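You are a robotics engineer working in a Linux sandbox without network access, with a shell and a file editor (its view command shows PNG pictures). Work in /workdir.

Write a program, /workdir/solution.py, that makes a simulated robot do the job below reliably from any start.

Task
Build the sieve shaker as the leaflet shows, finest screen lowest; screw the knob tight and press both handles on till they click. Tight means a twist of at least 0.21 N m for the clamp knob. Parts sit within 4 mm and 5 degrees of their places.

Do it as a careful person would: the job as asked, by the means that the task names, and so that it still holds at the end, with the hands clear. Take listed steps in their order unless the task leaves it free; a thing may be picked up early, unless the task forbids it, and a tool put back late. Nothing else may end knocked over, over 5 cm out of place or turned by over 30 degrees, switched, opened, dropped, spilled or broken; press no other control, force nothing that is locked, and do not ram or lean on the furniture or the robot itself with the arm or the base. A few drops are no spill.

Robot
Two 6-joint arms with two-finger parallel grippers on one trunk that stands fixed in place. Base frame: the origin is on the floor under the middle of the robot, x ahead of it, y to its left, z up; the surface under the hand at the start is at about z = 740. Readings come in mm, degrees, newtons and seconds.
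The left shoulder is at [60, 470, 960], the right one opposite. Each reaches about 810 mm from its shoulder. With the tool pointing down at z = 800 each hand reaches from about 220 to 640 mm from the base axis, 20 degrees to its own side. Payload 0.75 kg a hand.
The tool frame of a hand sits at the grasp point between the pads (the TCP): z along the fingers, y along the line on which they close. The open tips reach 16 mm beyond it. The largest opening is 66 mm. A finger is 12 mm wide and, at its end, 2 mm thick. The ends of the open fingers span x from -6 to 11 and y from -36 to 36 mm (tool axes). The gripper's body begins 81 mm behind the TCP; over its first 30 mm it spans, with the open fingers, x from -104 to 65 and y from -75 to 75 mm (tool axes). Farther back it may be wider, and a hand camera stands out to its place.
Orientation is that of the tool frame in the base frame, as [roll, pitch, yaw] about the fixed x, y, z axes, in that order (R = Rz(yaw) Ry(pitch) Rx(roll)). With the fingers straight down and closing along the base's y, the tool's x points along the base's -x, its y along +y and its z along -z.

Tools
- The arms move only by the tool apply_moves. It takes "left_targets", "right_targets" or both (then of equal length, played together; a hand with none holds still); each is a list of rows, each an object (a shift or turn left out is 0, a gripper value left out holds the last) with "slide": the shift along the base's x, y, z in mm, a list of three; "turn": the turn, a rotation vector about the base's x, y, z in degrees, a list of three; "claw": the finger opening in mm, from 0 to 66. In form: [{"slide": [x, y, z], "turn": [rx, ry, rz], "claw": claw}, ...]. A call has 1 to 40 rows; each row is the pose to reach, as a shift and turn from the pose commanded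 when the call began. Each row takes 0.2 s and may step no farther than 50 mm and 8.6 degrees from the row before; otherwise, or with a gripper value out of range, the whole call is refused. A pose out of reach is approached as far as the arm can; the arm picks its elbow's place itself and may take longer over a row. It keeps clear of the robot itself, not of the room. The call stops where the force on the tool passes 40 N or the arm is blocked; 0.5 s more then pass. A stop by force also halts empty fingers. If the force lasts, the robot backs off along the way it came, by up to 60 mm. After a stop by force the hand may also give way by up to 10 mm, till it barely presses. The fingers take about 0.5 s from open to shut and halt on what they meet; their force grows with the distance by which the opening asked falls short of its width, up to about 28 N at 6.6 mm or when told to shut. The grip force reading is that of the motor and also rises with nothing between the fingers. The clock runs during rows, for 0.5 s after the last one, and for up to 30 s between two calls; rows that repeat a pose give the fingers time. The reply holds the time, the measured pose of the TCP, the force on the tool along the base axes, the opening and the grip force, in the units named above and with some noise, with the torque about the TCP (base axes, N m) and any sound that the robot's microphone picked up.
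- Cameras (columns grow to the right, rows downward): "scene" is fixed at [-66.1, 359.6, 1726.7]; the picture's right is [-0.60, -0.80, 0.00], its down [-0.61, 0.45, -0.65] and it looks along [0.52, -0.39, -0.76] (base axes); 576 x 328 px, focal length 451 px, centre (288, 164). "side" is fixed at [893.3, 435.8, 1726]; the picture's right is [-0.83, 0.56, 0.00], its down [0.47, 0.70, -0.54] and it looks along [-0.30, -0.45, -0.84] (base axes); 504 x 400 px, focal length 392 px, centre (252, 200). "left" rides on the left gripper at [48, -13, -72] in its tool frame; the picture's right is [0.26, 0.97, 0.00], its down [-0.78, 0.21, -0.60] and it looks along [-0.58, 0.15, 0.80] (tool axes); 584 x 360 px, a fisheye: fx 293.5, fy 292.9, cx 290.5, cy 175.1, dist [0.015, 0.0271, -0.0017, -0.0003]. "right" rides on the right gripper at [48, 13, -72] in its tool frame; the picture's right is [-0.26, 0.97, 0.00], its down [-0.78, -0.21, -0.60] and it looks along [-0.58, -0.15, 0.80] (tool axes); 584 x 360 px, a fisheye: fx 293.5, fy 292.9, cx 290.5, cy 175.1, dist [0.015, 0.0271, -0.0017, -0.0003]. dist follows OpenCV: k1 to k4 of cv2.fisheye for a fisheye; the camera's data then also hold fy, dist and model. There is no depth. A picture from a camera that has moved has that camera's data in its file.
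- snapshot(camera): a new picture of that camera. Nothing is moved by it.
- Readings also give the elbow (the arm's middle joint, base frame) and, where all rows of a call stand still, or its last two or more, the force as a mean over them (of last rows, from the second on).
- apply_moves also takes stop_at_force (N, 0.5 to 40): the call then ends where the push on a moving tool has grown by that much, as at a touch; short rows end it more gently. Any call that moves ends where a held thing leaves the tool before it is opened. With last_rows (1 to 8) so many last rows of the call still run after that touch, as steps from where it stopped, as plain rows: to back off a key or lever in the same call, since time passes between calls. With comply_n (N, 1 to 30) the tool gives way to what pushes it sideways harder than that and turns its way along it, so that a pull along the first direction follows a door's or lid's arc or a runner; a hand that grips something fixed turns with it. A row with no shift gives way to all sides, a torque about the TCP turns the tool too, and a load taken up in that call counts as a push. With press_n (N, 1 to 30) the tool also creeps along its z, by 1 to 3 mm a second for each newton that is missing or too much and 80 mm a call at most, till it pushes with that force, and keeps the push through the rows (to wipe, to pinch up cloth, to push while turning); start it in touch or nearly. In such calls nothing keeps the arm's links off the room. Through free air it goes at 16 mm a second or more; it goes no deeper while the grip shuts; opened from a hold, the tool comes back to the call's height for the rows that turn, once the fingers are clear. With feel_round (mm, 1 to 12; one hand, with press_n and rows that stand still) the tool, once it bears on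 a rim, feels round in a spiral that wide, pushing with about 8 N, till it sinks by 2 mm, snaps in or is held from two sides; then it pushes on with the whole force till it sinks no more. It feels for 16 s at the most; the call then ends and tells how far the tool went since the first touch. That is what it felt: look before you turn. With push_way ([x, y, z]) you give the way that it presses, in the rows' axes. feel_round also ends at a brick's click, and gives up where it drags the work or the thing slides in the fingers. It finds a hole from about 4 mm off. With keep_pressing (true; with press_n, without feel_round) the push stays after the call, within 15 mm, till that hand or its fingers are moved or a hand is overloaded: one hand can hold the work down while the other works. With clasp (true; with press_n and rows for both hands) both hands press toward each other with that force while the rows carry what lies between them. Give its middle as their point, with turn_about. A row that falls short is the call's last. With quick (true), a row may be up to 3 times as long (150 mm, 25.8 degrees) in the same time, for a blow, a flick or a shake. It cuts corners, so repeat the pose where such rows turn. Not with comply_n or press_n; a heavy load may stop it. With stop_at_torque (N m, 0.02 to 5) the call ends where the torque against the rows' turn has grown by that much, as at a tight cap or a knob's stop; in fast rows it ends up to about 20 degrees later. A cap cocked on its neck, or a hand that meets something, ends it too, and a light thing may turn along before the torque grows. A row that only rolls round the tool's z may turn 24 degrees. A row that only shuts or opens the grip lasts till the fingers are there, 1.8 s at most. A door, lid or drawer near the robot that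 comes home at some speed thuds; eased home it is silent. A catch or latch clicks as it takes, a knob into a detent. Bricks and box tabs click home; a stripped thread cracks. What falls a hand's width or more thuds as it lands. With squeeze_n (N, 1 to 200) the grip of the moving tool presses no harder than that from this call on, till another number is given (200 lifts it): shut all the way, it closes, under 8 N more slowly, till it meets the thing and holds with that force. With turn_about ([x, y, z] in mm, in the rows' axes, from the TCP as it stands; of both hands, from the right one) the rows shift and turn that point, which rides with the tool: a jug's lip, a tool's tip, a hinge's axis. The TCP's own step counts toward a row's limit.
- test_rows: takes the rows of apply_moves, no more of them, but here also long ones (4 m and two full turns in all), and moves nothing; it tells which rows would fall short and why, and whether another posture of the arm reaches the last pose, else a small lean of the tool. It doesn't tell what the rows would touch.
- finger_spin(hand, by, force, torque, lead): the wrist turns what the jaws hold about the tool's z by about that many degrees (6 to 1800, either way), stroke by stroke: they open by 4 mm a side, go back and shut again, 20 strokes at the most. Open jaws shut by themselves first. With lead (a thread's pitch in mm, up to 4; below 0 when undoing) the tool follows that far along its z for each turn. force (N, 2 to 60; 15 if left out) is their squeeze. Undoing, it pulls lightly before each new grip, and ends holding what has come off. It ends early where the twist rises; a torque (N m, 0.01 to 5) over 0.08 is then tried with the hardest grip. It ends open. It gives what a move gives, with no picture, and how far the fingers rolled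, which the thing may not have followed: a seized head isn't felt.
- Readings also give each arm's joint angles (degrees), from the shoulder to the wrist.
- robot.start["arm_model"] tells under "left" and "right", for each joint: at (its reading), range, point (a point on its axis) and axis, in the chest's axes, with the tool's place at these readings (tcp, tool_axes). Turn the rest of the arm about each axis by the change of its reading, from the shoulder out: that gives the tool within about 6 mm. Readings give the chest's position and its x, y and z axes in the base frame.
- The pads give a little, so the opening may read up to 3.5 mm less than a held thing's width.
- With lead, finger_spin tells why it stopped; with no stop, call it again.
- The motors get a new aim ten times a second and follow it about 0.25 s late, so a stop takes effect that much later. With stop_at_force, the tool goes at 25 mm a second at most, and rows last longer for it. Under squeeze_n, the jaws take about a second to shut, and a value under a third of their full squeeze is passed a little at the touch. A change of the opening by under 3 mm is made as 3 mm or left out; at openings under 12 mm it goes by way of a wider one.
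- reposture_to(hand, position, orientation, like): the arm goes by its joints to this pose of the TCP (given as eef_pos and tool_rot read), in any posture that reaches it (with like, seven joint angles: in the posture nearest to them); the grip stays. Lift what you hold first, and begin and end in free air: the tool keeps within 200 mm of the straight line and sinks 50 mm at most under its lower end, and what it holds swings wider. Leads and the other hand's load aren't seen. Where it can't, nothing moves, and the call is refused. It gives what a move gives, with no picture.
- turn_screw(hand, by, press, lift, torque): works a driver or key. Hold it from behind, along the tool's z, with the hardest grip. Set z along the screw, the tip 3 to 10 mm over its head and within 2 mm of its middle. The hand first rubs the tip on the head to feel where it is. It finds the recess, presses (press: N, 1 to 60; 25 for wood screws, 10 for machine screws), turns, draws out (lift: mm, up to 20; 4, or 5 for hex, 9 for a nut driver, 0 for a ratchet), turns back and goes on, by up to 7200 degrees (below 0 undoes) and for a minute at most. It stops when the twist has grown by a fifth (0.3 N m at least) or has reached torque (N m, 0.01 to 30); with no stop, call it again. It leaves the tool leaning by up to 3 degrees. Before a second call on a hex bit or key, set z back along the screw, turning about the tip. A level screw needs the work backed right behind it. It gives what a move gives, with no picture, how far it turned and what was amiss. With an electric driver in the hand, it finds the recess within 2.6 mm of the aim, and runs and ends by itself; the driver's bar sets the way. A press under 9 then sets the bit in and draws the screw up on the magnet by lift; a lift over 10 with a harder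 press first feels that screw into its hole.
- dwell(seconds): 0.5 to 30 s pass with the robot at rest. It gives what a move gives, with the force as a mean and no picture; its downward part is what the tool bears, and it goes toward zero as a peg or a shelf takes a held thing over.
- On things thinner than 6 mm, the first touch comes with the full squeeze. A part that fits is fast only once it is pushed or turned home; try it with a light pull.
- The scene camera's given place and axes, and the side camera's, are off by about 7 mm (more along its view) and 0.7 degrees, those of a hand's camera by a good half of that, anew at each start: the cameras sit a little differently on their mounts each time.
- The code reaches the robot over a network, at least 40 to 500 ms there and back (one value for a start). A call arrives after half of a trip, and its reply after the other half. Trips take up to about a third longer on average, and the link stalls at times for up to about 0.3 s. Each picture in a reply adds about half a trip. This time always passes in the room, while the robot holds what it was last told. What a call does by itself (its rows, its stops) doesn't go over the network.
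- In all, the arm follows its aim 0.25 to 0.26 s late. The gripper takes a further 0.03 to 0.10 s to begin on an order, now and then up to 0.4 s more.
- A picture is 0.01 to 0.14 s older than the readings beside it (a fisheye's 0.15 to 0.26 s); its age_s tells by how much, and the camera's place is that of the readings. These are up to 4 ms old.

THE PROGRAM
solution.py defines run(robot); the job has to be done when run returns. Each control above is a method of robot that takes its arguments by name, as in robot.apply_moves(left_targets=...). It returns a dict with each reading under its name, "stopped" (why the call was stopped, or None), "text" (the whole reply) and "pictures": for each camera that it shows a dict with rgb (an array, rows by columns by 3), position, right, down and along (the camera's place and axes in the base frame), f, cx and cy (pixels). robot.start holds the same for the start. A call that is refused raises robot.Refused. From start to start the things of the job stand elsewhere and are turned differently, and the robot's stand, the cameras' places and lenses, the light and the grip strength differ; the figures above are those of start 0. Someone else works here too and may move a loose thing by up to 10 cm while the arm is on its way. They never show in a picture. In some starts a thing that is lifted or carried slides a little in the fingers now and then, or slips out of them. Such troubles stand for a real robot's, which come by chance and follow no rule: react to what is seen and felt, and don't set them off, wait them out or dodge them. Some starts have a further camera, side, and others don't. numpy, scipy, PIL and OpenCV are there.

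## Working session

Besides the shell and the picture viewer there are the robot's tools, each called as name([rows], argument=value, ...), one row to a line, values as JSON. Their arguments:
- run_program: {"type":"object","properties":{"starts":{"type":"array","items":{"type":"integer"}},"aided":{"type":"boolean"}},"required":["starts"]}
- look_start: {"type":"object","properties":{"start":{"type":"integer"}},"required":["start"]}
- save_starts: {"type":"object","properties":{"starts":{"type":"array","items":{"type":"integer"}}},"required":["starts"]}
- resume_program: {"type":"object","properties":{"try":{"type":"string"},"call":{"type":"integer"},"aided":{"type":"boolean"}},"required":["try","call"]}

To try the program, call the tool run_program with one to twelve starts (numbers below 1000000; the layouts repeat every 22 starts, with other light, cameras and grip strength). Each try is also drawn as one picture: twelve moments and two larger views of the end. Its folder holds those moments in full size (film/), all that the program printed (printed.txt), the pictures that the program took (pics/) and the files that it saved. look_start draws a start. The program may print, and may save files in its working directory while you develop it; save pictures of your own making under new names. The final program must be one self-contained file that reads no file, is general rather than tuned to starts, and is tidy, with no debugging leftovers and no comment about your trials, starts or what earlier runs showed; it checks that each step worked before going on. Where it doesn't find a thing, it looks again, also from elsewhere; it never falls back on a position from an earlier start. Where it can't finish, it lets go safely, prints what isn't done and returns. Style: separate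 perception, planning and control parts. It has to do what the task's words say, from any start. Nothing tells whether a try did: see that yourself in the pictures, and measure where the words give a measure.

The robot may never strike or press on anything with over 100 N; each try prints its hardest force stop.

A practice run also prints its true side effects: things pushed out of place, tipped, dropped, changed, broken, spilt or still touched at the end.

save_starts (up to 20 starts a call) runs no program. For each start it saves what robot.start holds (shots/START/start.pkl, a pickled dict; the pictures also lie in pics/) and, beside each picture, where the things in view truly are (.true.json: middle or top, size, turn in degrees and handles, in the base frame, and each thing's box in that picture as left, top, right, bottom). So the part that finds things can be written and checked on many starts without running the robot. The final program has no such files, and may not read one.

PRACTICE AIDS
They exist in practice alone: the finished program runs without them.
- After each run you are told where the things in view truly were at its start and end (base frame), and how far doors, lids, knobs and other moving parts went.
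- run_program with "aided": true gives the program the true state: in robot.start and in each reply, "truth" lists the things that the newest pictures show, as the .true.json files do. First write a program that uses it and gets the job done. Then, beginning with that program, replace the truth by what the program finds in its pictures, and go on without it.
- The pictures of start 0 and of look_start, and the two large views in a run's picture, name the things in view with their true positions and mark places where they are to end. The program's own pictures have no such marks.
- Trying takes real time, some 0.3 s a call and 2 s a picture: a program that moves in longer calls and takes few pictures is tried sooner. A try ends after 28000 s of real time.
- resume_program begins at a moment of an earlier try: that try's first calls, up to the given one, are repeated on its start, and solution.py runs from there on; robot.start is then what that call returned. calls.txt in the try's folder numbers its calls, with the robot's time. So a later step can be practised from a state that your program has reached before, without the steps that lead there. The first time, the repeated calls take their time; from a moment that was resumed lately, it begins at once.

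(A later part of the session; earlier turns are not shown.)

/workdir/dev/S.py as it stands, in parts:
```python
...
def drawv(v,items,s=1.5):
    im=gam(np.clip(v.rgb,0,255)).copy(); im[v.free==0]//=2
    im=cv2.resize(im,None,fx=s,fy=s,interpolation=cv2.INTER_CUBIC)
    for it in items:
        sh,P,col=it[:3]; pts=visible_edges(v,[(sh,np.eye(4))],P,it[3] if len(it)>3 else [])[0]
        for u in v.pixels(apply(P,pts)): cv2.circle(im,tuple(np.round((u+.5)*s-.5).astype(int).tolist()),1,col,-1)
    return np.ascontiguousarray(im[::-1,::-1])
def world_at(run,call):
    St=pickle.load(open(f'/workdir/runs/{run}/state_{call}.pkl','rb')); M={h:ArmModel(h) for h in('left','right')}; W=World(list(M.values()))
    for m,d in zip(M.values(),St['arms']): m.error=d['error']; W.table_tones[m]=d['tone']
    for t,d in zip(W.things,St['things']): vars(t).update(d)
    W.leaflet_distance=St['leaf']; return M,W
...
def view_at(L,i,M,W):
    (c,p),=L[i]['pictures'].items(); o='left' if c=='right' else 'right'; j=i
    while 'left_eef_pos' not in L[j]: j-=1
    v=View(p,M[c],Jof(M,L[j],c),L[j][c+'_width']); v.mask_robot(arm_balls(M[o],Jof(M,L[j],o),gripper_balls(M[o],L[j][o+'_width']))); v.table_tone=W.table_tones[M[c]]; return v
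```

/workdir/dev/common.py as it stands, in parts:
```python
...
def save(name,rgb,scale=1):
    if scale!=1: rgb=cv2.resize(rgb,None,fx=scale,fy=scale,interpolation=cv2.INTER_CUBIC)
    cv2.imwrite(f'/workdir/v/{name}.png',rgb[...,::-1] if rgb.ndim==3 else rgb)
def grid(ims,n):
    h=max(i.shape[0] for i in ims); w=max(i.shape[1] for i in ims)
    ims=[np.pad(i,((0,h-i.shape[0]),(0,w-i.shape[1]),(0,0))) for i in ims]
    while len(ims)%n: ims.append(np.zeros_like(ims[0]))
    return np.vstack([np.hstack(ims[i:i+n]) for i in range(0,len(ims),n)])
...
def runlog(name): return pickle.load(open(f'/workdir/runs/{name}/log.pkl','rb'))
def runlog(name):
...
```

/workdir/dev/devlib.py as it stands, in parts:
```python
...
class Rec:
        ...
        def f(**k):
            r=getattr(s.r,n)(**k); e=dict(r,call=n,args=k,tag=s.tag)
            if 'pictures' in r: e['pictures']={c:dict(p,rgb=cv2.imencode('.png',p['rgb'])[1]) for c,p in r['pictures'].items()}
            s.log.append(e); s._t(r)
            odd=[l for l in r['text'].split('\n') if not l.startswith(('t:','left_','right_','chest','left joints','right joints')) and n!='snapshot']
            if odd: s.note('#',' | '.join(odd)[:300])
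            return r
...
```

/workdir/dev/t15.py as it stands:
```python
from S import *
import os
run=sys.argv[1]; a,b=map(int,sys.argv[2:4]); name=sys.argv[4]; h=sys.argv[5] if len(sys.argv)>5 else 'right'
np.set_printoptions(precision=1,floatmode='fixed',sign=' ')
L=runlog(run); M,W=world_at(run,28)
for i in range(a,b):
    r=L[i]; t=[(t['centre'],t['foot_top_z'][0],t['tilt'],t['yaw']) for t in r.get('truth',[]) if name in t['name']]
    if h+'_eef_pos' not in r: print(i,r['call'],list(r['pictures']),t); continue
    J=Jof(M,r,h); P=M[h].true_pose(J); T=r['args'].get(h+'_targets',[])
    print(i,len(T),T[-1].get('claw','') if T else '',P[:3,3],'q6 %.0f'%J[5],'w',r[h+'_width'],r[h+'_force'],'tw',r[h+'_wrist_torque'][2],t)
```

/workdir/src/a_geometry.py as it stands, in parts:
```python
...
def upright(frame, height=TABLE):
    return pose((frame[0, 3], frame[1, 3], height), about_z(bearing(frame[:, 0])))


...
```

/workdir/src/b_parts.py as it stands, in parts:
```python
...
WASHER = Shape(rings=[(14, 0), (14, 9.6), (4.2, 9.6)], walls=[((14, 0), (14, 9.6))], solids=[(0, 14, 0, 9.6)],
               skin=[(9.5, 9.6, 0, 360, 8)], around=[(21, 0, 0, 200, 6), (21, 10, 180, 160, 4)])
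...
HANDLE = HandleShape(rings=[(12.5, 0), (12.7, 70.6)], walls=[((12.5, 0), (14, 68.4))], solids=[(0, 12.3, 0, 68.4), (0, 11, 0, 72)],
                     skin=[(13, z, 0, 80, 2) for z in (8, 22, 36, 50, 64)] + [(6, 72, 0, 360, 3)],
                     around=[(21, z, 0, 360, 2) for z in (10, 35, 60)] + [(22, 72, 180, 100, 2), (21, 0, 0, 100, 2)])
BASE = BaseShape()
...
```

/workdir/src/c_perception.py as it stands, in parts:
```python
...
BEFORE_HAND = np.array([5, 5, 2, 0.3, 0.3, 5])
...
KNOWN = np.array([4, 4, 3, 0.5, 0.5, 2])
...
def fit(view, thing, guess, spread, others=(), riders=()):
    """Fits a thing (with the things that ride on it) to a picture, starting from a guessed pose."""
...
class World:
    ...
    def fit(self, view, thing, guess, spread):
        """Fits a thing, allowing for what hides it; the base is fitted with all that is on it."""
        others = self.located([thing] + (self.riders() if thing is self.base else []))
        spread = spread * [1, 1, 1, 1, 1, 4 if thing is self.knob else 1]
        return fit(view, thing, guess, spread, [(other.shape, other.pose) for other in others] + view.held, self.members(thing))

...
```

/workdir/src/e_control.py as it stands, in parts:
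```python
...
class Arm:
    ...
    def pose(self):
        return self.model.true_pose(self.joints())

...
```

run_program(starts=[0,2,4,6,8,9,11,12], aided=true)

```text
start 0: the program ran to its end; ended at 984 s after 538 calls; force stops 0; side effects: none; picture: runs/022_start0/film.png
truly, at the start (base frame, mm): shaker base middle [570.0, -106.0, 837.0], turned -95.0 degrees; catch pan middle [485.0, 127.0, 755.0], turned -57.0 degrees; fine screen middle [716.0, -507.0, 755.0], turned -94.0 degrees; wooden hoop middle [736.0, 308.0, 755.0], turned -90.0 degrees; medium screen middle [530.0, 342.0, 755.0], turned -95.0 degrees; wooden hoop middle [412.0, -500.0, 755.0], turned -95.0 degrees; coarse screen middle [357.0, -231.0, 755.0], turned -98.0 degrees; wooden hoop middle [643.0, 171.0, 755.0], turned -102.0 degrees; shaker cover middle [631.0, -335.0, 754.0], turned -93.0 degrees; thick washer middle [427.0, -44.0, 745.0], turned -98.0 degrees; clamp knob middle [429.0, -125.0, 754.0], turned -78.0 degrees; wooden handle middle [405.0, 17.0, 776.0], turned -69.0 degrees; wooden handle middle [486.0, -274.0, 776.0], turned -79.0 degrees
truly, at the end (base frame, mm): shaker base middle [569.0, -332.0, 837.0], turned -92.0 degrees; catch pan middle [569.0, -332.0, 775.0], turned -65.0 degrees; fine screen middle [568.0, -332.0, 800.0], turned -57.0 degrees; wooden hoop middle [568.0, -333.0, 877.0], turned -132.0 degrees; medium screen middle [568.0, -332.0, 834.0], turned -168.0 degrees; wooden hoop middle [568.0, -333.0, 843.0], turned -33.0 degrees; coarse screen middle [569.0, -332.0, 868.0], turned -92.0 degrees; wooden hoop middle [568.0, -332.0, 809.0], turned 168.0 degrees; shaker cover middle [568.0, -332.0, 900.0], turned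 -45.0 degrees; thick washer middle [569.0, -332.0, 920.0], turned -139.0 degrees; clamp knob middle [569.0, -332.0, 939.0], turned -30.0 degrees; wooden handle middle [566.0, -432.0, 796.0], turned -56.0 degrees; wooden handle middle [572.0, -232.0, 796.0], turned -112.0 degrees
DONE

start 2: the program ran to its end; ended at 878 s after 436 calls; force stops 0; side effects: none; picture: runs/022_start2/film.png
truly, at the start (base frame, mm): shaker base middle [589.0, -117.0, 837.0], turned -81.0 degrees; catch pan middle [440.0, 96.0, 755.0], turned -89.0 degrees; fine screen middle [618.0, -517.0, 755.0], turned -95.0 degrees; wooden hoop middle [650.0, 304.0, 755.0], turned -121.0 degrees; medium screen middle [414.0, 263.0, 755.0], turned -93.0 degrees; wooden hoop middle [445.0, -472.0, 755.0], turned -87.0 degrees; coarse screen middle [468.0, -332.0, 755.0], turned -86.0 degrees; wooden hoop middle [590.0, 116.0, 755.0], turned -87.0 degrees; shaker cover middle [648.0, -343.0, 754.0], turned -85.0 degrees; thick washer middle [469.0, -28.0, 745.0], turned -114.0 degrees; clamp knob middle [457.0, -139.0, 754.0], turned -98.0 degrees; wooden handle middle [393.0, -110.0, 776.0], turned -110.0 degrees; wooden handle middle [403.0, -191.0, 776.0], turned -109.0 degrees
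truly, at the end (base frame, mm): shaker base middle [574.0, -347.0, 837.0], turned -96.0 degrees; catch pan middle [574.0, -347.0, 775.0], turned -111.0 degrees; fine screen middle [574.0, -347.0, 800.0], turned -129.0 degrees; wooden hoop middle [573.0, -348.0, 877.0], turned 165.0 degrees; medium screen middle [574.0, -348.0, 834.0], turned 148.0 degrees; wooden hoop middle [573.0, -348.0, 843.0], turned -76.0 degrees; coarse screen middle [574.0, -348.0, 868.0], turned -137.0 degrees; wooden hoop middle [575.0, -347.0, 809.0], turned -136.0 degrees; shaker cover middle [573.0, -348.0, 900.0], turned -69.0 degrees; thick washer middle [573.0, -348.0, 920.0], turned -123.0 degrees; clamp knob middle [574.0, -347.0, 939.0], turned 7.0 degrees; wooden handle middle [563.0, -446.0, 796.0], turned -92.0 degrees; wooden handle middle [585.0, -248.0, 796.0], turned -164.0 degrees
DONE

start 4: the program ran to its end; ended at 982 s after 465 calls; force stops 0; side effects: none; picture: runs/022_start4/film.png
truly, at the start (base frame, mm): shaker base middle [580.0, -77.0, 837.0], turned -81.0 degrees; catch pan middle [498.0, 136.0, 755.0], turned -98.0 degrees; fine screen middle [744.0, -512.0, 755.0], turned -96.0 degrees; wooden hoop middle [636.0, 297.0, 755.0], turned -90.0 degrees; medium screen middle [424.0, 310.0, 755.0], turned -60.0 degrees; wooden hoop middle [431.0, -490.0, 755.0], turned -101.0 degrees; coarse screen middle [406.0, -324.0, 755.0], turned -87.0 degrees; wooden hoop middle [646.0, 161.0, 755.0], turned -98.0 degrees; shaker cover middle [638.0, -312.0, 754.0], turned -87.0 degrees; thick washer middle [458.0, -85.0, 745.0], turned -79.0 degrees; clamp knob middle [463.0, -147.0, 754.0], turned -93.0 degrees; wooden handle middle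 [457.0, -14.0, 776.0], turned -56.0 degrees; wooden handle middle [539.0, -296.0, 776.0], turned -56.0 degrees
truly, at the end (base frame, mm): shaker base middle [547.0, -304.0, 837.0], turned -98.0 degrees; catch pan middle [547.0, -304.0, 775.0], turned -151.0 degrees; fine screen middle [548.0, -304.0, 800.0], turned -81.0 degrees; wooden hoop middle [547.0, -305.0, 843.0], turned -163.0 degrees; medium screen middle [547.0, -304.0, 834.0], turned -135.0 degrees; wooden hoop middle [547.0, -305.0, 877.0], turned -62.0 degrees; coarse screen middle [547.0, -305.0, 868.0], turned -70.0 degrees; wooden hoop middle [547.0, -305.0, 809.0], turned -144.0 degrees; shaker cover middle [548.0, -304.0, 900.0], turned -133.0 degrees; thick washer middle [548.0, -304.0, 920.0], turned -142.0 degrees; clamp knob middle [547.0, -304.0, 939.0], turned -22.0 degrees; wooden handle middle [533.0, -403.0, 796.0], turned -42.0 degrees; wooden handle middle [562.0, -205.0, 796.0], turned -85.0 degrees
DONE

start 6: the program ran to its end; ended at 1062 s after 472 calls; force stops 0; side effects: none; picture: runs/022_start6/film.png
truly, at the start (base frame, mm): shaker base middle [579.0, -96.0, 837.0], turned -86.0 degrees; catch pan middle [389.0, 128.0, 755.0], turned -85.0 degrees; fine screen middle [636.0, -478.0, 755.0], turned -88.0 degrees; wooden hoop middle [684.0, 315.0, 755.0], turned -79.0 degrees; medium screen middle [477.0, 308.0, 755.0], turned -81.0 degrees; wooden hoop middle [426.0, -487.0, 755.0], turned -121.0 degrees; coarse screen middle [470.0, -320.0, 755.0], turned -72.0 degrees; wooden hoop middle [639.0, 139.0, 755.0], turned -105.0 degrees; shaker cover middle [647.0, -321.0, 754.0], turned -84.0 degrees; thick washer middle [445.0,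 -70.0, 745.0], turned -57.0 degrees; clamp knob middle [461.0, -167.0, 754.0], turned -86.0 degrees; wooden handle middle [521.0, 102.0, 776.0], turned -97.0 degrees; wooden handle middle [388.0, -103.0, 776.0], turned -104.0 degrees
truly, at the end (base frame, mm): shaker base middle [547.0, -295.0, 837.0], turned -101.0 degrees; catch pan middle [548.0, -295.0, 775.0], turned -111.0 degrees; fine screen middle [547.0, -295.0, 800.0], turned -123.0 degrees; wooden hoop middle [547.0, -296.0, 877.0], turned -68.0 degrees; medium screen middle [547.0, -295.0, 834.0], turned 117.0 degrees; wooden hoop middle [548.0, -295.0, 843.0], turned -114.0 degrees; coarse screen middle [548.0, -295.0, 868.0], turned -120.0 degrees; wooden hoop middle [547.0, -294.0, 809.0], turned -171.0 degrees; shaker cover middle [548.0, -295.0, 900.0], turned -117.0 degrees; thick washer middle [548.0, -295.0, 920.0], turned -52.0 degrees; clamp knob middle [547.0, -295.0, 939.0], turned -29.0 degrees; wooden handle middle [529.0, -393.0, 796.0], turned -144.0 degrees; wooden handle middle [566.0, -197.0, 796.0], turned -162.0 degrees
DONE

start 8: the program ran to its end; ended at 888 s after 452 calls; force stops 0; side effects: none; picture: runs/022_start8/film.png
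truly, at the start (base frame, mm): shaker base middle [607.0, -112.0, 837.0], turned -86.0 degrees; catch pan middle [412.0, 136.0, 755.0], turned -63.0 degrees; fine screen middle [669.0, -512.0, 755.0], turned -78.0 degrees; wooden hoop middle [709.0, 283.0, 755.0], turned -118.0 degrees; medium screen middle [437.0, 312.0, 755.0], turned -95.0 degrees; wooden hoop middle [487.0, -500.0, 755.0], turned -84.0 degrees; coarse screen middle [385.0, -322.0, 755.0], turned -112.0 degrees; wooden hoop middle [609.0, 115.0, 755.0], turned -57.0 degrees; shaker cover middle [641.0, -333.0, 754.0], turned -100.0 degrees; thick washer middle [494.0, -178.0, 745.0], turned -73.0 degrees; clamp knob middle [412.0, -131.0, 754.0], turned -63.0 degrees; wooden handle middle [418.0, 30.0, 776.0], turned -89.0 degrees; wooden handle middle [390.0, -190.0, 776.0], turned -119.0 degrees
truly, at the end (base frame, mm): shaker base middle [575.0, -395.0, 837.0], turned -100.0 degrees; catch pan middle [574.0, -395.0, 775.0], turned -123.0 degrees; fine screen middle [574.0, -395.0, 800.0], turned -56.0 degrees; wooden hoop middle [573.0, -396.0, 877.0], turned 71.0 degrees; medium screen middle [574.0, -395.0, 834.0], turned -102.0 degrees; wooden hoop middle [573.0, -395.0, 843.0], turned -65.0 degrees; coarse screen middle [574.0, -395.0, 868.0], turned -84.0 degrees; wooden hoop middle [575.0, -394.0, 809.0], turned -159.0 degrees; shaker cover middle [575.0, -396.0, 900.0], turned -74.0 degrees; thick washer middle [574.0, -396.0, 920.0], turned -129.0 degrees; clamp knob middle [575.0, -395.0, 939.0], turned 23.0 degrees; wooden handle middle [557.0, -493.0, 796.0], turned -88.0 degrees; wooden handle middle [592.0, -296.0, 796.0], turned 176.0 degrees
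DONE

start 9: the program ran to its end; ended at 1039 s after 485 calls; force stops 0; side effects: none; picture: runs/022_start9/film.png
truly, at the start (base frame, mm): shaker base middle [567.0, -94.0, 837.0], turned -86.0 degrees; catch pan middle [407.0, 110.0, 755.0], turned -104.0 degrees; fine screen middle [583.0, -515.0, 755.0], turned -98.0 degrees; wooden hoop middle [663.0, 335.0, 755.0], turned -116.0 degrees; medium screen middle [422.0, 274.0, 755.0], turned -114.0 degrees; wooden hoop middle [422.0, -506.0, 755.0], turned -117.0 degrees; coarse screen middle [439.0, -309.0, 755.0], turned -97.0 degrees; wooden hoop middle [636.0, 114.0, 755.0], turned -88.0 degrees; shaker cover middle [721.0, -332.0, 754.0], turned -76.0 degrees; thick washer middle [429.0, -72.0, 745.0], turned -88.0 degrees; clamp knob middle [426.0, -129.0, 754.0], turned -96.0 degrees; wooden handle middle [424.0, -11.0, 776.0], turned -84.0 degrees; wooden handle middle [425.0, -190.0, 776.0], turned -117.0 degrees
truly, at the end (base frame, mm): shaker base middle [540.0, -287.0, 837.0], turned -94.0 degrees; catch pan middle [540.0, -287.0, 775.0], turned -144.0 degrees; fine screen middle [540.0, -288.0, 800.0], turned -72.0 degrees; wooden hoop middle [539.0, -288.0, 877.0], turned -175.0 degrees; medium screen middle [540.0, -288.0, 834.0], turned -104.0 degrees; wooden hoop middle [540.0, -288.0, 843.0], turned -73.0 degrees; coarse screen middle [539.0, -287.0, 868.0], turned -79.0 degrees; wooden hoop middle [540.0, -288.0, 809.0], turned -72.0 degrees; shaker cover middle [540.0, -287.0, 900.0], turned -90.0 degrees; thick washer middle [540.0, -287.0, 920.0], turned -165.0 degrees; clamp knob middle [540.0, -287.0, 939.0], turned -115.0 degrees; wooden handle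 middle [424.0, -11.0, 776.0], turned -84.0 degrees; wooden handle middle [546.0, -187.0, 797.0], turned -163.0 degrees
FAILED handle 1 Trouble('neither hand can take the handle')

start 11: the program ran to its end; ended at 1194 s after 561 calls; force stops 0; side effects: none; picture: runs/022_start11/film.png
truly, at the start (base frame, mm): shaker base middle [592.0, -126.0, 837.0], turned -86.0 degrees; catch pan middle [424.0, 125.0, 755.0], turned -114.0 degrees; fine screen middle [641.0, -510.0, 755.0], turned -125.0 degrees; wooden hoop middle [672.0, 320.0, 755.0], turned -101.0 degrees; medium screen middle [472.0, 322.0, 755.0], turned -114.0 degrees; wooden hoop middle [449.0, -509.0, 755.0], turned -64.0 degrees; coarse screen middle [429.0, -343.0, 755.0], turned -83.0 degrees; wooden hoop middle [638.0, 156.0, 755.0], turned -105.0 degrees; shaker cover middle [640.0, -337.0, 754.0], turned -87.0 degrees; thick washer middle [409.0, -96.0, 745.0], turned -76.0 degrees; clamp knob middle [473.0, -146.0, 754.0], turned -59.0 degrees; wooden handle middle [402.0, -3.0, 776.0], turned -130.0 degrees; wooden handle middle [398.0, -146.0, 776.0], turned -89.0 degrees
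truly, at the end (base frame, mm): shaker base middle [593.0, -126.0, 837.0], turned -86.0 degrees; catch pan middle [593.0, -126.0, 775.0], turned -147.0 degrees; fine screen middle [593.0, -126.0, 800.0], turned -88.0 degrees; wooden hoop middle [592.0, -127.0, 877.0], turned 161.0 degrees; medium screen middle [592.0, -126.0, 834.0], turned -113.0 degrees; wooden hoop middle [592.0, -126.0, 843.0], turned -31.0 degrees; coarse screen middle [592.0, -126.0, 868.0], turned -129.0 degrees; wooden hoop middle [593.0, -126.0, 809.0], turned 99.0 degrees; shaker cover middle [593.0, -126.0, 900.0], turned -56.0 degrees; thick washer middle [409.0, -96.0, 745.0], turned -76.0 degrees; clamp knob middle [473.0, -146.0, 754.0], turned -59.0 degrees; wooden handle middle [402.0, -3.0, 776.0], turned -130.0 degrees; wooden handle middle [398.0, -146.0, 776.0], turned -89.0 degrees
FAILED washer Trouble('the washer could not be fetched')

start 12: the program ran to its end; ended at 822 s after 435 calls; force stops 0; side effects: none; picture: runs/022_start12/film.png
truly, at the start (base frame, mm): shaker base middle [579.0, -83.0, 837.0], turned -90.0 degrees; catch pan middle [459.0, 141.0, 755.0], turned -73.0 degrees; fine screen middle [641.0, -479.0, 755.0], turned -99.0 degrees; wooden hoop middle [644.0, 270.0, 755.0], turned -98.0 degrees; medium screen middle [474.0, 332.0, 755.0], turned -87.0 degrees; wooden hoop middle [492.0, -530.0, 755.0], turned -89.0 degrees; coarse screen middle [481.0, -321.0, 755.0], turned -107.0 degrees; wooden hoop middle [675.0, 121.0, 755.0], turned -96.0 degrees; shaker cover middle [636.0, -294.0, 754.0], turned -88.0 degrees; thick washer middle [459.0, -52.0, 745.0], turned -98.0 degrees; clamp knob middle [420.0, -128.0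, 754.0], turned -93.0 degrees; wooden handle middle [387.0, -65.0, 776.0], turned -94.0 degrees; wooden handle middle [475.0, -186.0, 776.0], turned -81.0 degrees
truly, at the end (base frame, mm): shaker base middle [628.0, -480.0, 837.0], turned -131.0 degrees; catch pan middle [627.0, -480.0, 775.0], turned -148.0 degrees; fine screen middle [627.0, -480.0, 800.0], turned -103.0 degrees; wooden hoop middle [626.0, -480.0, 843.0], turned 168.0 degrees; medium screen middle [627.0, -480.0, 834.0], turned -107.0 degrees; wooden hoop middle [628.0, -480.0, 877.0], turned -76.0 degrees; coarse screen middle [628.0, -480.0, 868.0], turned -121.0 degrees; wooden hoop middle [627.0, -479.0, 809.0], turned -109.0 degrees; shaker cover middle [628.0, -480.0, 900.0], turned -88.0 degrees; thick washer middle [628.0, -480.0, 920.0], turned 179.0 degrees; clamp knob middle [628.0, -480.0, 939.0], turned -121.0 degrees; wooden handle middle [387.0, -65.0, 776.0], turned -94.0 degrees; wooden handle middle [473.0, -186.0, 776.0], turned -80.0 degrees
FAILED handle 1 Trouble('the right arm has no free path')
```

```bash
cd /workdir; for s in 9 11 12; do echo "=== $s"; awk '/== state (cover|knob)/{p=1} p' runs/022_start$s/notes.txt | grep -v "regrip\|in hand\|tight\|^  \|^Trace" | cut -c1-170 | head -48; done
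```

```text
=== 9
231 == state cover t=552
234 approach washer right (30, 0) d=(0.20 -0.05 1.16)
240 load d=(0.00 -0.65 -0.00 -1.43 0.30 0.00) e=(0.55 0.75) w=26.90
240 own shift=(0.42 1.63 -0.50 -0.06 0.21 -0.00) base=(0.64 0.24)
243 thread miss=(1.66 0.89 9.2)
246 thread miss=(0.85 0.13 6.1)
250 load d=(1.19 3.0 -1.75 -11.8 6.1 0.05) e=(0.32 0.81) w=26.90
250 own shift=(-1.00 -0.39 0.17 0.07 0.28 -0.00) base=(0.63 0.25)
253 thread miss=(0.67 0.13 4.9)
254 seat miss=(2.50 0.95 16.6) tilt=1.58
258 check washer off=(0.59 -2.80 0.94) tilt=0.02 e=(0.70 0.81)
258 == state washer t=618
260 peg shift=(-0.26 1.13 0.59) base=(0.59 0.55)
265 towed miss=(-2.89 18.5 -0.61) left=(-1.37 9.7 -0.76) f=(-6.4 6.8 3.2)
270 sight shift=(-0.67 -2.79 0.52 0.03 0.13 1.33) base=(0.64 0.99 0.26)
272 approach knob right (0, 0) d=(0.89 1.09 -0.74)
278 load d=(0.26 0.64 -0.19 -1.79 1.84 -2.23) e=(0.65 0.68) w=31.60
278 own shift=(0.15 1.43 -0.27 -0.24 0.08 0.01) base=(0.68 0.62)
284 knob entry miss=(0.90 0.61 4.4) on_tip=-0.17 z=-1.67 f=(4.3 3.2 2.30)
288 load d=(-0.37 -0.82 -1.03 -2.48 1.28 0.37) e=(0.62 0.69) w=31.60
288 own shift=(-1.08 0.24 0.20 -0.36 -0.15 -0.43) base=(0.68 0.59)
294 knob entry miss=(0.13 -0.51 4.2) on_tip=0.06 z=-0.67 f=(-1.50 0.10 -0.10)
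298 load d=(-0.00 0.71 -1.28 0.45 0.23 3.2) e=(0.65 0.72) w=31.60
298 own shift=(0.71 -0.65 -0.16 -0.36 -0.19 0.08) base=(0.66 0.58)
304 knob entry miss=(-0.49 -0.54 4.6) on_tip=-1.07 z=-3.70 f=(-4.6 -0.60 -4.1)
418 == state knob t=895
420 sight shift=(1.32 -5.9 -0.18 -0.04 -0.18 1.50) base=(0.64 0.99 0.27)
420 == state a look at the pegs t=900
422 approach handle right (45, 0) d=(-0.38 1.17 -0.32)
427 load d=(0.31 -0.21 -0.56 0.13 -0.44 0.08) e=(0.48 0.70) w=25.80
427 own shift=(-0.97 0.91 -0.28 -0.08 -0.29 -0.19) base=(0.69 0.37)
430 thread miss=(-0.34 0.37 -0.61)
431 seat miss=(-0.13 0.20 5.5) tilt=0.23
435 check handle off=(-0.64 -0.11 0.88) tilt=0.06 e=(0.44 1.00)
437 check handle off=0.00 tilt=0.00 e=(0.00 0.00)
439 check handle off=0.00 tilt=0.00 e=(0.00 0.00)
441 sight shift=(-0.61 -0.33 0.77 -0.09 -0.18 -0.33) base=(0.71 0.96 0.14)
474 found handle at=(579.0 -159.8 740.0) tilt=0.00
474 TROUBLE the handle is not on its place
476 sight shift=(-0.17 0.07 -0.10 -0.02 -0.05 0.22) base=(0.64 0.98 0.13)
478 MOVED handle was=(579.0 -159.8 740.0) now=(629.9 -300.9 740.0)
478 TROUBLE neither hand can take the handle
480 sight shift=(0.03 -0.06 0.01 -0.02 -0.06 -0.15) base=(0.62 0.99 0.21)
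480 TROUBLE neither hand can take the handle
482 sight shift=(0.04 -0.17 -0.29 -0.09 -0.08 -0.17) base=(0.60 0.99 0.14)
482 TROUBLE neither hand can take the handle
484 sight shift=(0.16 0.07 0.13 -0.04 -0.12 0.04) base=(0.61 0.99 0.20)
484 TROUBLE neither hand can take the handle
=== 11
231 == state cover t=532
240 found washer at=(409.9 -95.3 740.0) tilt=0.00
240 MOVED washer was=(410.1 -95.9 740.0) now=(409.9 -95.3 740.0)
248 found washer at=(410.0 -95.3 740.0) tilt=0.00
248 MOVED washer was=(409.9 -95.3 740.0) now=(410.0 -95.3 740.0)
256 found washer at=(410.3 -95.3 740.0) tilt=0.00
256 MOVED washer was=(410.0 -95.3 740.0) now=(410.3 -95.3 740.0)
264 found washer at=(410.4 -95.9 740.0) tilt=0.00
264 MOVED washer was=(410.3 -95.3 740.0) now=(410.4 -95.9 740.0)
272 found washer at=(410.2 -95.5 740.0) tilt=0.00
272 MOVED washer was=(410.4 -95.9 740.0) now=(410.2 -95.5 740.0)
280 found washer at=(410.6 -95.5 740.0) tilt=0.00
280 MOVED washer was=(410.2 -95.5 740.0) now=(410.6 -95.5 740.0)
288 found washer at=(410.2 -95.9 740.0) tilt=0.00
288 MOVED washer was=(410.6 -95.5 740.0) now=(410.2 -95.9 740.0)
296 found washer at=(410.6 -95.9 740.0) tilt=0.00
296 MOVED washer was=(410.2 -95.9 740.0) now=(410.6 -95.9 740.0)
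296 TROUBLE the washer could not be fetched
298 sight shift=(0.25 0.74 1.31 0.05 0.04 -0.34) base=(0.70 0.98 0.23)
306 found washer at=(410.2 -95.3 740.0) tilt=0.00
306 MOVED washer was=(410.6 -95.9 740.0) now=(410.2 -95.3 740.0)
314 found washer at=(410.4 -96.1 740.0) tilt=0.00
314 MOVED washer was=(410.2 -95.3 740.0) now=(410.4 -96.1 740.0)
322 found washer at=(410.6 -95.7 740.0) tilt=0.00
322 MOVED washer was=(410.4 -96.1 740.0) now=(410.6 -95.7 740.0)
330 found washer at=(410.2 -95.6 740.0) tilt=0.00
330 MOVED washer was=(410.6 -95.7 740.0) now=(410.2 -95.6 740.0)
338 found washer at=(410.5 -95.7 740.0) tilt=0.00
338 MOVED washer was=(410.2 -95.6 740.0) now=(410.5 -95.7 740.0)
346 found washer at=(410.2 -95.4 740.0) tilt=0.00
346 MOVED washer was=(410.5 -95.7 740.0) now=(410.2 -95.4 740.0)
354 found washer at=(410.4 -95.4 740.0) tilt=0.00
354 MOVED washer was=(410.2 -95.4 740.0) now=(410.4 -95.4 740.0)
362 found washer at=(410.3 -96.0 740.0) tilt=0.00
362 MOVED washer was=(410.4 -95.4 740.0) now=(410.3 -96.0 740.0)
362 TROUBLE the washer could not be fetched
364 sight shift=(-0.40 -0.46 0.31 0.06 0.07 0.01) base=(0.69 0.98 0.22)
372 found washer at=(410.3 -95.7 740.0) tilt=0.00
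372 MOVED washer was=(410.3 -96.0 740.0) now=(410.3 -95.7 740.0)
380 found washer at=(410.3 -95.8 740.0) tilt=0.00
380 MOVED washer was=(410.3 -95.7 740.0) now=(410.3 -95.8 740.0)
388 found washer at=(410.3 -95.8 740.0) tilt=0.00
388 MOVED washer was=(410.3 -95.8 740.0) now=(410.3 -95.8 740.0)
396 found washer at=(410.5 -96.0 740.0) tilt=0.00
396 MOVED washer was=(410.3 -95.8 740.0) now=(410.5 -96.0 740.0)
404 found washer at=(410.0 -95.7 740.0) tilt=0.00
404 MOVED washer was=(410.5 -96.0 740.0) now=(410.0 -95.7 740.0)
412 found washer at=(410.5 -95.9 740.0) tilt=0.00
=== 12
265 == state cover t=541
268 approach washer right (38, 0) d=(-1.73 -1.59 0.12)
274 load d=(-0.15 -0.62 -1.23 -1.20 0.11 0.00) e=(0.56 0.74) w=25.90
274 own shift=(-0.22 -0.97 -2.44 -0.05 0.35 0.00) base=(0.71 0.19)
277 thread miss=(-0.05 -0.64 1.78)
278 seat miss=(-0.27 -0.32 5.0) tilt=0.18
282 check washer off=(0.29 -0.84 0.58) tilt=0.01 e=(0.72 0.73)
282 == state washer t=579
284 peg shift=(-0.22 1.31 -0.83) base=(0.68 0.55)
289 towed miss=(-4.4 18.4 -0.65) left=(-1.76 8.1 -0.84) f=(-6.5 6.8 1.90)
294 sight shift=(0.02 -1.06 2.28 -0.05 0.20 1.24) base=(0.66 0.98 0.22)
296 approach knob right (0, 0) d=(-0.31 0.15 -0.94)
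301 load d=(-0.60 -1.10 -2.18 -0.52 2.12 0.65) e=(0.67 0.61) w=31.10
301 own shift=(0.38 0.50 -1.17 -0.15 0.07 -0.25) base=(0.69 0.61)
307 knob entry miss=(-1.25 1.54 3.4) on_tip=0.20 z=-2.17 f=(3.9 2.70 3.9)
422 == state knob t=772
424 sight shift=(-1.30 -14.0 1.14 -0.47 -0.11 -51.0) base=(0.70 0.97 0.14)
424 == state a look at the pegs t=778
426 peg shift=(0.83 1.52 -0.76) base=(0.71 0.41)
431 towed miss=(5.5 28.0 2.34) left=(2.61 5.5 1.39) f=(0.10 6.1 1.70)
434 TROUBLE the right arm has no free path
434 TROUBLE the right arm has no free path
434 TROUBLE the right arm has no free path
434 TROUBLE the right arm has no free path
434 TROUBLE the right arm has no free path
434 Traceback (most recent call last):
<run_path>.Trouble: the right arm has no free path
```

```bash
cd /workdir; for s in 0 2 4 6 8 9 11 12; do echo "=== $s"; grep "TROUBLE\|MOVED\|RAKE\| # \|missing" runs/022_start$s/notes.txt | grep -v "snap\|click" | cut -c1-190 | head -12; done
```

```text
=== 0
28 survey missing=[]
127 # stopped in row 9 (left hand): the held thing left the tool; the commanded pose is now the measured one
127 TROUBLE the left arm was stopped: stopped in row 9 (left hand): the held thing left the tool; the commanded pose is now the measured one
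259 TROUBLE the cover sticks on its way down
285 TROUBLE the cover sticks on its way down
=== 2
28 survey missing=[]
=== 4
28 survey missing=[]
120 MOVED medium screen was=(418.8 314.4 740.0) now=(373.4 336.2 740.0)
=== 6
28 survey missing=[]
93 # stopped in row 1 (right hand): the held thing left the tool; the commanded pose is now the measured one
93 TROUBLE the right arm was stopped: stopped in row 1 (right hand): the held thing left the tool; the commanded pose is now the measured one
=== 8
28 survey missing=[]
76 # stopped in row 7 (left hand): the held thing left the tool; the commanded pose is now the measured one
76 TROUBLE the left arm was stopped: stopped in row 7 (left hand): the held thing left the tool; the commanded pose is now the measured one
=== 9
28 survey missing=[]
474 TROUBLE the handle is not on its place
478 MOVED handle was=(579.0 -159.8 740.0) now=(629.9 -300.9 740.0)
478 TROUBLE neither hand can take the handle
480 TROUBLE neither hand can take the handle
482 TROUBLE neither hand can take the handle
484 TROUBLE neither hand can take the handle
=== 11
28 survey missing=[]
240 MOVED washer was=(410.1 -95.9 740.0) now=(409.9 -95.3 740.0)
248 MOVED washer was=(409.9 -95.3 740.0) now=(410.0 -95.3 740.0)
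256 MOVED washer was=(410.0 -95.3 740.0) now=(410.3 -95.3 740.0)
264 MOVED washer was=(410.3 -95.3 740.0) now=(410.4 -95.9 740.0)
272 MOVED washer was=(410.4 -95.9 740.0) now=(410.2 -95.5 740.0)
280 MOVED washer was=(410.2 -95.5 740.0) now=(410.6 -95.5 740.0)
288 MOVED washer was=(410.6 -95.5 740.0) now=(410.2 -95.9 740.0)
296 MOVED washer was=(410.2 -95.9 740.0) now=(410.6 -95.9 740.0)
296 TROUBLE the washer could not be fetched
306 MOVED washer was=(410.6 -95.9 740.0) now=(410.2 -95.3 740.0)
314 MOVED washer was=(410.2 -95.3 740.0) now=(410.4 -96.1 740.0)
=== 12
28 survey missing=[]
105 # stopped in row 3 (right hand): the held thing left the tool; the commanded pose is now the measured one
105 TROUBLE the right arm was stopped: stopped in row 3 (right hand): the held thing left the tool; the commanded pose is now the measured one
434 TROUBLE the right arm has no free path
434 TROUBLE the right arm has no free path
434 TROUBLE the right arm has no free path
434 TROUBLE the right arm has no free path
434 TROUBLE the right arm has no free path
```

```bash
cd /workdir; sed -n '/== state hoop 3/,/== state cover/p' runs/022_start0/notes.txt | cut -c1-190; echo; sed -n '/^307 knob entry/,$p' runs/022_start12/notes.txt | grep -v "^  " | cut -c1-150 | head -60
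```

```text
245 == state hoop 3 t=486
247 approach cover right (45, 0) d=(0.32 0.10 1.32)
253 load d=(0.18 0.31 -0.73 0.18 -0.25 0.00) e=(0.79 0.59) w=28.90
255 watch shift=(0.07 -0.86 -1.49 0.41) base=(0.69 0.97) part=(0.79 0.61) mis=(-0.60 0.65 2.21)
258 thread miss=(0.96 -0.41 1.77)
259 TROUBLE the cover sticks on its way down
262 load d=(-0.05 0.05 0.19 0.24 -0.09 0.00) e=(0.77 0.59) w=28.90
271 sight shift=(1.64 -0.16 -1.09 -0.17 0.05 -0.18) base=(0.77 0.98 0.23)
273 approach cover right (45, 0) d=(0.34 0.17 0.22)
279 load d=(0.07 0.95 1.51 0.47 -0.12 -0.00) e=(0.78 0.59) w=28.90
281 watch shift=(-1.52 0.02 0.17 0.34) base=(0.71 0.97) part=(0.76 0.59) mis=(-0.64 0.22 2.34)
284 thread miss=(0.86 -0.23 0.47)
285 TROUBLE the cover sticks on its way down
288 load d=(0.00 -0.12 0.23 -0.29 -0.05 0.00) e=(0.79 0.59) w=28.90
297 sight shift=(1.05 -0.32 -0.99 -0.16 0.10 -0.28) base=(0.75 0.98 0.24)
299 approach cover right (45, 0) d=(-0.18 -0.18 0.11)
305 load d=(0.17 1.44 0.65 0.27 -0.38 -0.00) e=(0.77 0.59) w=28.90
307 watch shift=(-1.26 0.29 0.09 0.27) base=(0.69 0.97) part=(0.78 0.62) mis=(-0.76 0.09 2.13)
310 thread miss=(-0.29 -0.28 -0.52)
312 seat miss=(0.44 -0.40 3.9) tilt=0.56
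316 check cover off=0.00 tilt=0.00 e=(0.00 0.00)
318 check cover off=(0.23 0.71 0.25) tilt=0.11 e=(0.74 0.87)
318 == state cover t=636

307 knob entry miss=(-1.25 1.54 3.4) on_tip=0.20 z=-2.17 f=(3.9 2.70 3.9)
311 regrip d=(-0.69 0.54 -2.35 0.03 -0.10 0.52) e=0.76 z=929.37
313 in hand at=(0.24 0.20 31.5)
327 regrip d=(-0.39 0.24 -0.37 0.08 0.09 0.38) e=0.74 z=928.29
328 in hand at=(-0.07 0.55 29.8)
342 regrip d=(0.12 -0.51 0.37 0.03 0.10 1.09) e=0.76 z=927.47
344 in hand at=(0.35 0.45 29.8)
357 regrip d=(0.15 0.25 -0.53 0.06 0.10 -0.29) e=0.77 z=926.35
359 in hand at=(-1.03 0.05 29.6)
373 regrip d=(-0.27 -0.09 -0.02 0.07 0.06 0.55) e=0.73 z=925.52
375 in hand at=(0.15 0.53 27.6)
390 regrip d=(-0.32 0.07 -0.28 0.05 0.11 0.55) e=0.75 z=924.54
392 in hand at=(0.34 -0.07 29.6)
406 regrip d=(-0.22 -0.49 -0.48 0.08 0.07 0.27) e=0.71 z=923.45
408 in hand at=(0.35 0.00 27.3)
418 tight tw=0.56 q=62.62 lag=3.70 z=950.62
419 tight tw=0.64 q=69.95 lag=4.37 z=950.62
422 == state knob t=772
424 sight shift=(-1.30 -14.0 1.14 -0.47 -0.11 -51.0) base=(0.70 0.97 0.14)
424 == state a look at the pegs t=778
426 peg shift=(0.83 1.52 -0.76) base=(0.71 0.41)
431 towed miss=(5.5 28.0 2.34) left=(2.61 5.5 1.39) f=(0.10 6.1 1.70)
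434 TROUBLE the right arm has no free path
434 TROUBLE the right arm has no free path
434 TROUBLE the right arm has no free path
434 TROUBLE the right arm has no free path
434 TROUBLE the right arm has no free path
434 Traceback (most recent call last):
<run_path>.Trouble: the right arm has no free path
```

```bash
cd /workdir/dev; cat sh.py; cat > t19.py <<'EOF'
from S import *
L=runlog('022_start11'); M,W=world_at('022_start11',231)
v=view_at(L,233,M,W) if L[233]['call']=='snapshot' else view_at(L,234,M,W)
th=W.washer; f=W.fit(v,th,upright(th.pose),BEFORE_HAND); print(f.edges,f.colour,f.seen,f.pose[:3,3],th.place)
a=drawv(v,[(WASHER,f.pose,(255,0,0))])
L9=runlog('022_start9'); M9,W9=world_at('022_start9',420); ims=[a]
for i in (435,437,439):
    v=view_at(L9,i,M9,W9); b=W9.fit(v,W9.base,W9.base.pose,KNOWN); print(i,b.edges,b.seen)
    ims.append(drawv(v,[(BASE,b.pose,(0,255,0)),(HANDLE,pose((546,-187,761)),(255,0,0))]))
save(grid(ims,2))
EOF
python t19.py
```

```text
import sys
from common import *
L=runlog(sys.argv[1]); P=[(i,r['tag'],c,p['rgb']) for i,r in enumerate(L) for c,p in r.get('pictures',{}).items() if i]
sel=sys.argv[2] if len(sys.argv)>2 else ':'
if ':' in sel: P=eval('P[%s]'%sel)
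elif sel[0].isdigit(): P=[p for p in P if p[0] in eval('['+sel+']')]
else: P=[p for p in P if any(s in p[1]+'/'+p[2] for s in sel.split(','))]
n=int(sys.argv[3]) if len(sys.argv)>3 else 3; s=float(sys.argv[4]) if len(sys.argv)>4 else 1
out=[]
for i,t,c,im in P[:24]:
    im=gam(im[::-1,::-1] if c in('left','right') else im); im=cv2.resize(im,None,fx=s,fy=s,interpolation=cv2.INTER_CUBIC if s>1 else cv2.INTER_AREA); cv2.putText(im,f'{i} {t} {c}',(4,14),0,.5,(255,255,0),1); out.append(im)
save('a',grid(out,n)); print(len(P))
0.5529411764705883 0.0 0.20270270270270271 [410.01 -96.29 739.94] [410.14 -95.91 740.04]
435 0.4853781512605042 0.7281045751633987
437 0.45411764705882346 0.1413427561837456
439 0.6503025901718712 0.30927835051546393Traceback (most recent call last):
  File "/workdir/dev/t19.py", line 10, in <module>
    save(grid(ims,2))
    ~~~~^^^^^^^^^^^^^
TypeError: save() missing 1 required positional argument: 'rgb'
```

```bash
cd /workdir/dev; sed -i "s/save(grid/save('a',grid/" t19.py; sed -i "s/drawv(v,\[\(.*\)\])/drawv(v,[\1],1.25)/" t19.py; python t19.py >/dev/null; python t15.py 022_start12 405 435 base | cut -c1-150
```

```text
405 13  [ 539.9 -291.6  953.7] q6 -164 w 52.6 [3.7, 1.4, -0.1] tw 0.0 [([540.0, -294.0, 837.0], 740.0, 0, -96.0)]
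406 snapshot ['right'] [([540.0, -294.0, 837.0], 740.0, 0, -96.0)]
407 3  [ 540.5 -290.1  952.5] q6 -164 w 52.6 [11.0, 4.0, 0.2] tw -0.03 [([540.0, -294.0, 837.0], 740.0, 0, -96.0)]
408 3  [ 540.2 -291.0  950.7] q6 -163 w 52.6 [11.7, 4.9, 1.6] tw 0.0 [([540.0, -294.0, 837.0], 740.0, 0, -96.0)]
409 2 0.0 [ 538.2 -290.3  951.1] q6 -163 w 31.7 [3.3, 1.5, 0.0] tw 0.02 [([538.0, -294.0, 837.0], 740.0, 0, -95.0)]
410 2  [ 538.2 -290.3  951.1] q6 -132 w 31.7 [-7.5, -1.9, -2.4] tw 0.06 [([538.0, -294.0, 838.0], 740.0, 0, -95.0)]
411 2  [ 538.4 -290.3  951.0] q6 -100 w 31.7 [-1.8, -0.3, 0.0] tw 0.06 [([538.0, -294.0, 838.0], 740.0, 0, -95.0)]
412 2  [ 538.4 -290.4  950.9] q6 -68 w 31.7 [-1.9, -1.2, -0.4] tw 0.06 [([538.0, -294.0, 838.0], 740.0, 0, -95.0)]
413 2  [ 538.4 -290.4  950.8] q6 -36 w 31.7 [-1.1, -0.9, 0.0] tw 0.11 [([538.0, -294.0, 838.0], 740.0, 0, -95.0)]
414 2  [ 538.4 -290.2  950.8] q6 -4 w 31.7 [-7.7, -2.0, -4.4] tw 0.01 [([538.0, -294.0, 838.0], 740.0, 0, -100.0)]
415 2  [ 538.2 -289.7  950.9] q6 27 w 31.5 [-9.1, -3.2, -4.5] tw 0.13 [([538.0, -293.0, 838.0], 740.0, 0, -117.0)]
416 2  [ 537.9 -288.7  950.7] q6 58 w 31.5 [1.5, 0.5, -0.4] tw 0.25 [([538.0, -292.0, 837.0], 740.0, 0, -148.0)]
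417 5  [ 538.0 -288.8  950.7] q6 58 w 31.5 [6.3, 3.2, 5.3] tw 0.0 [([538.0, -292.0, 837.0], 740.0, 0, -148.0)]
418 1  [ 538.0 -288.8  950.6] q6 63 w 31.5 [8.6, 2.5, 7.4] tw 0.56 [([538.0, -292.0, 837.0], 740.0, 0, -148.0)]
419 1  [ 537.9 -288.6  950.6] q6 70 w 31.5 [8.7, 2.3, 7.3] tw 0.64 [([538.0, -292.0, 837.0], 740.0, 0, -148.0)]
420 1  [ 537.9 -288.6  950.7] q6 70 w 31.5 [0.2, -0.1, 0.0] tw -0.05 [([538.0, -292.0, 837.0], 740.0, 0, -148.0)]
421 2 53.0 [ 538.1 -289.1  950.8] q6 70 w 53.5 [-1.5, -0.6, -1.6] tw -0.04 [([538.0, -292.0, 837.0], 740.0, 0, -148.0)]
422 4  [ 538.3 -289.6  987.0] q6 70 w 53.5 [-8.0, -2.0, -4.9] tw -0.01 [([538.0, -292.0, 837.0], 740.0, 0, -148.0)]
423 22 66.0 [ 404.6 -347.7  951.0] q6 -14 w 66.1 [4.0, 1.2, 0.9] tw 0.05 [([538.0, -292.0, 837.0], 740.0, 0, -148.0)]
424 snapshot ['right'] [([538.0, -292.0, 837.0], 740.0, 0, -148.0)]
425 21 28.0 [ 405.6 -333.4  836.1] q6 126 w 28.1 [-0.9, -0.6, -0.8] tw 0.11 [([538.0, -292.0, 837.0], 740.0, 0, -148.0)]
426 snapshot ['right'] [([538.0, -292.0, 837.0], 740.0, 0, -148.0)]
427 10  [ 450.8 -340.2  782.2] q6 142 w 28.1 [0.0, -1.9, 1.0] tw 0.03 [([538.0, -292.0, 837.0], 740.0, 0, -148.0)]
428 3  [ 449.4 -340.9  780.8] q6 142 w 28.1 [0.0, 0.4, -1.6] tw -0.03 [([538.0, -292.0, 837.0], 740.0, 0, -148.0)]
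429 2 0.0 [ 449.9 -341.4  781.0] q6 142 w 7.6 [0.3, 0.6, -0.3] tw -0.11 [([538.0, -292.0, 837.0], 740.0, 0, -148.0)]
430 27  [ 564.2 -528.7  783.0] q6 113 w 7.6 [-8.6, 5.3, 2.8] tw 1.22 [([633.0, -460.0, 841.0], 739.0, 3, -130.0)]
431 8  [ 561.4 -551.2  782.1] q6 114 w 7.6 [0.1, 6.1, 1.7] tw 0.62 [([630.0, -483.0, 840.0], 740.0, 2, -131.0)]
432 1  [ 561.2 -551.1  781.9] q6 114 w 7.6 [1.1, -0.3, -3.5] tw 0.21 [([630.0, -483.0, 839.0], 740.0, 2, -131.0)]
433 2 28.0 [ 559.9 -550.3  780.6] q6 112 w 27.5 [-2.4, 0.0, -2.1] tw 0.31 [([629.0, -481.0, 838.0], 740.0, 1, -131.0)]
434 7  [ 524.6 -525.3  834.9] q6 107 w 27.5 [6.3, -0.1, -5.0] tw 0.16 [([628.0, -480.0, 837.0], 740.0, 0, -131.0)]
```

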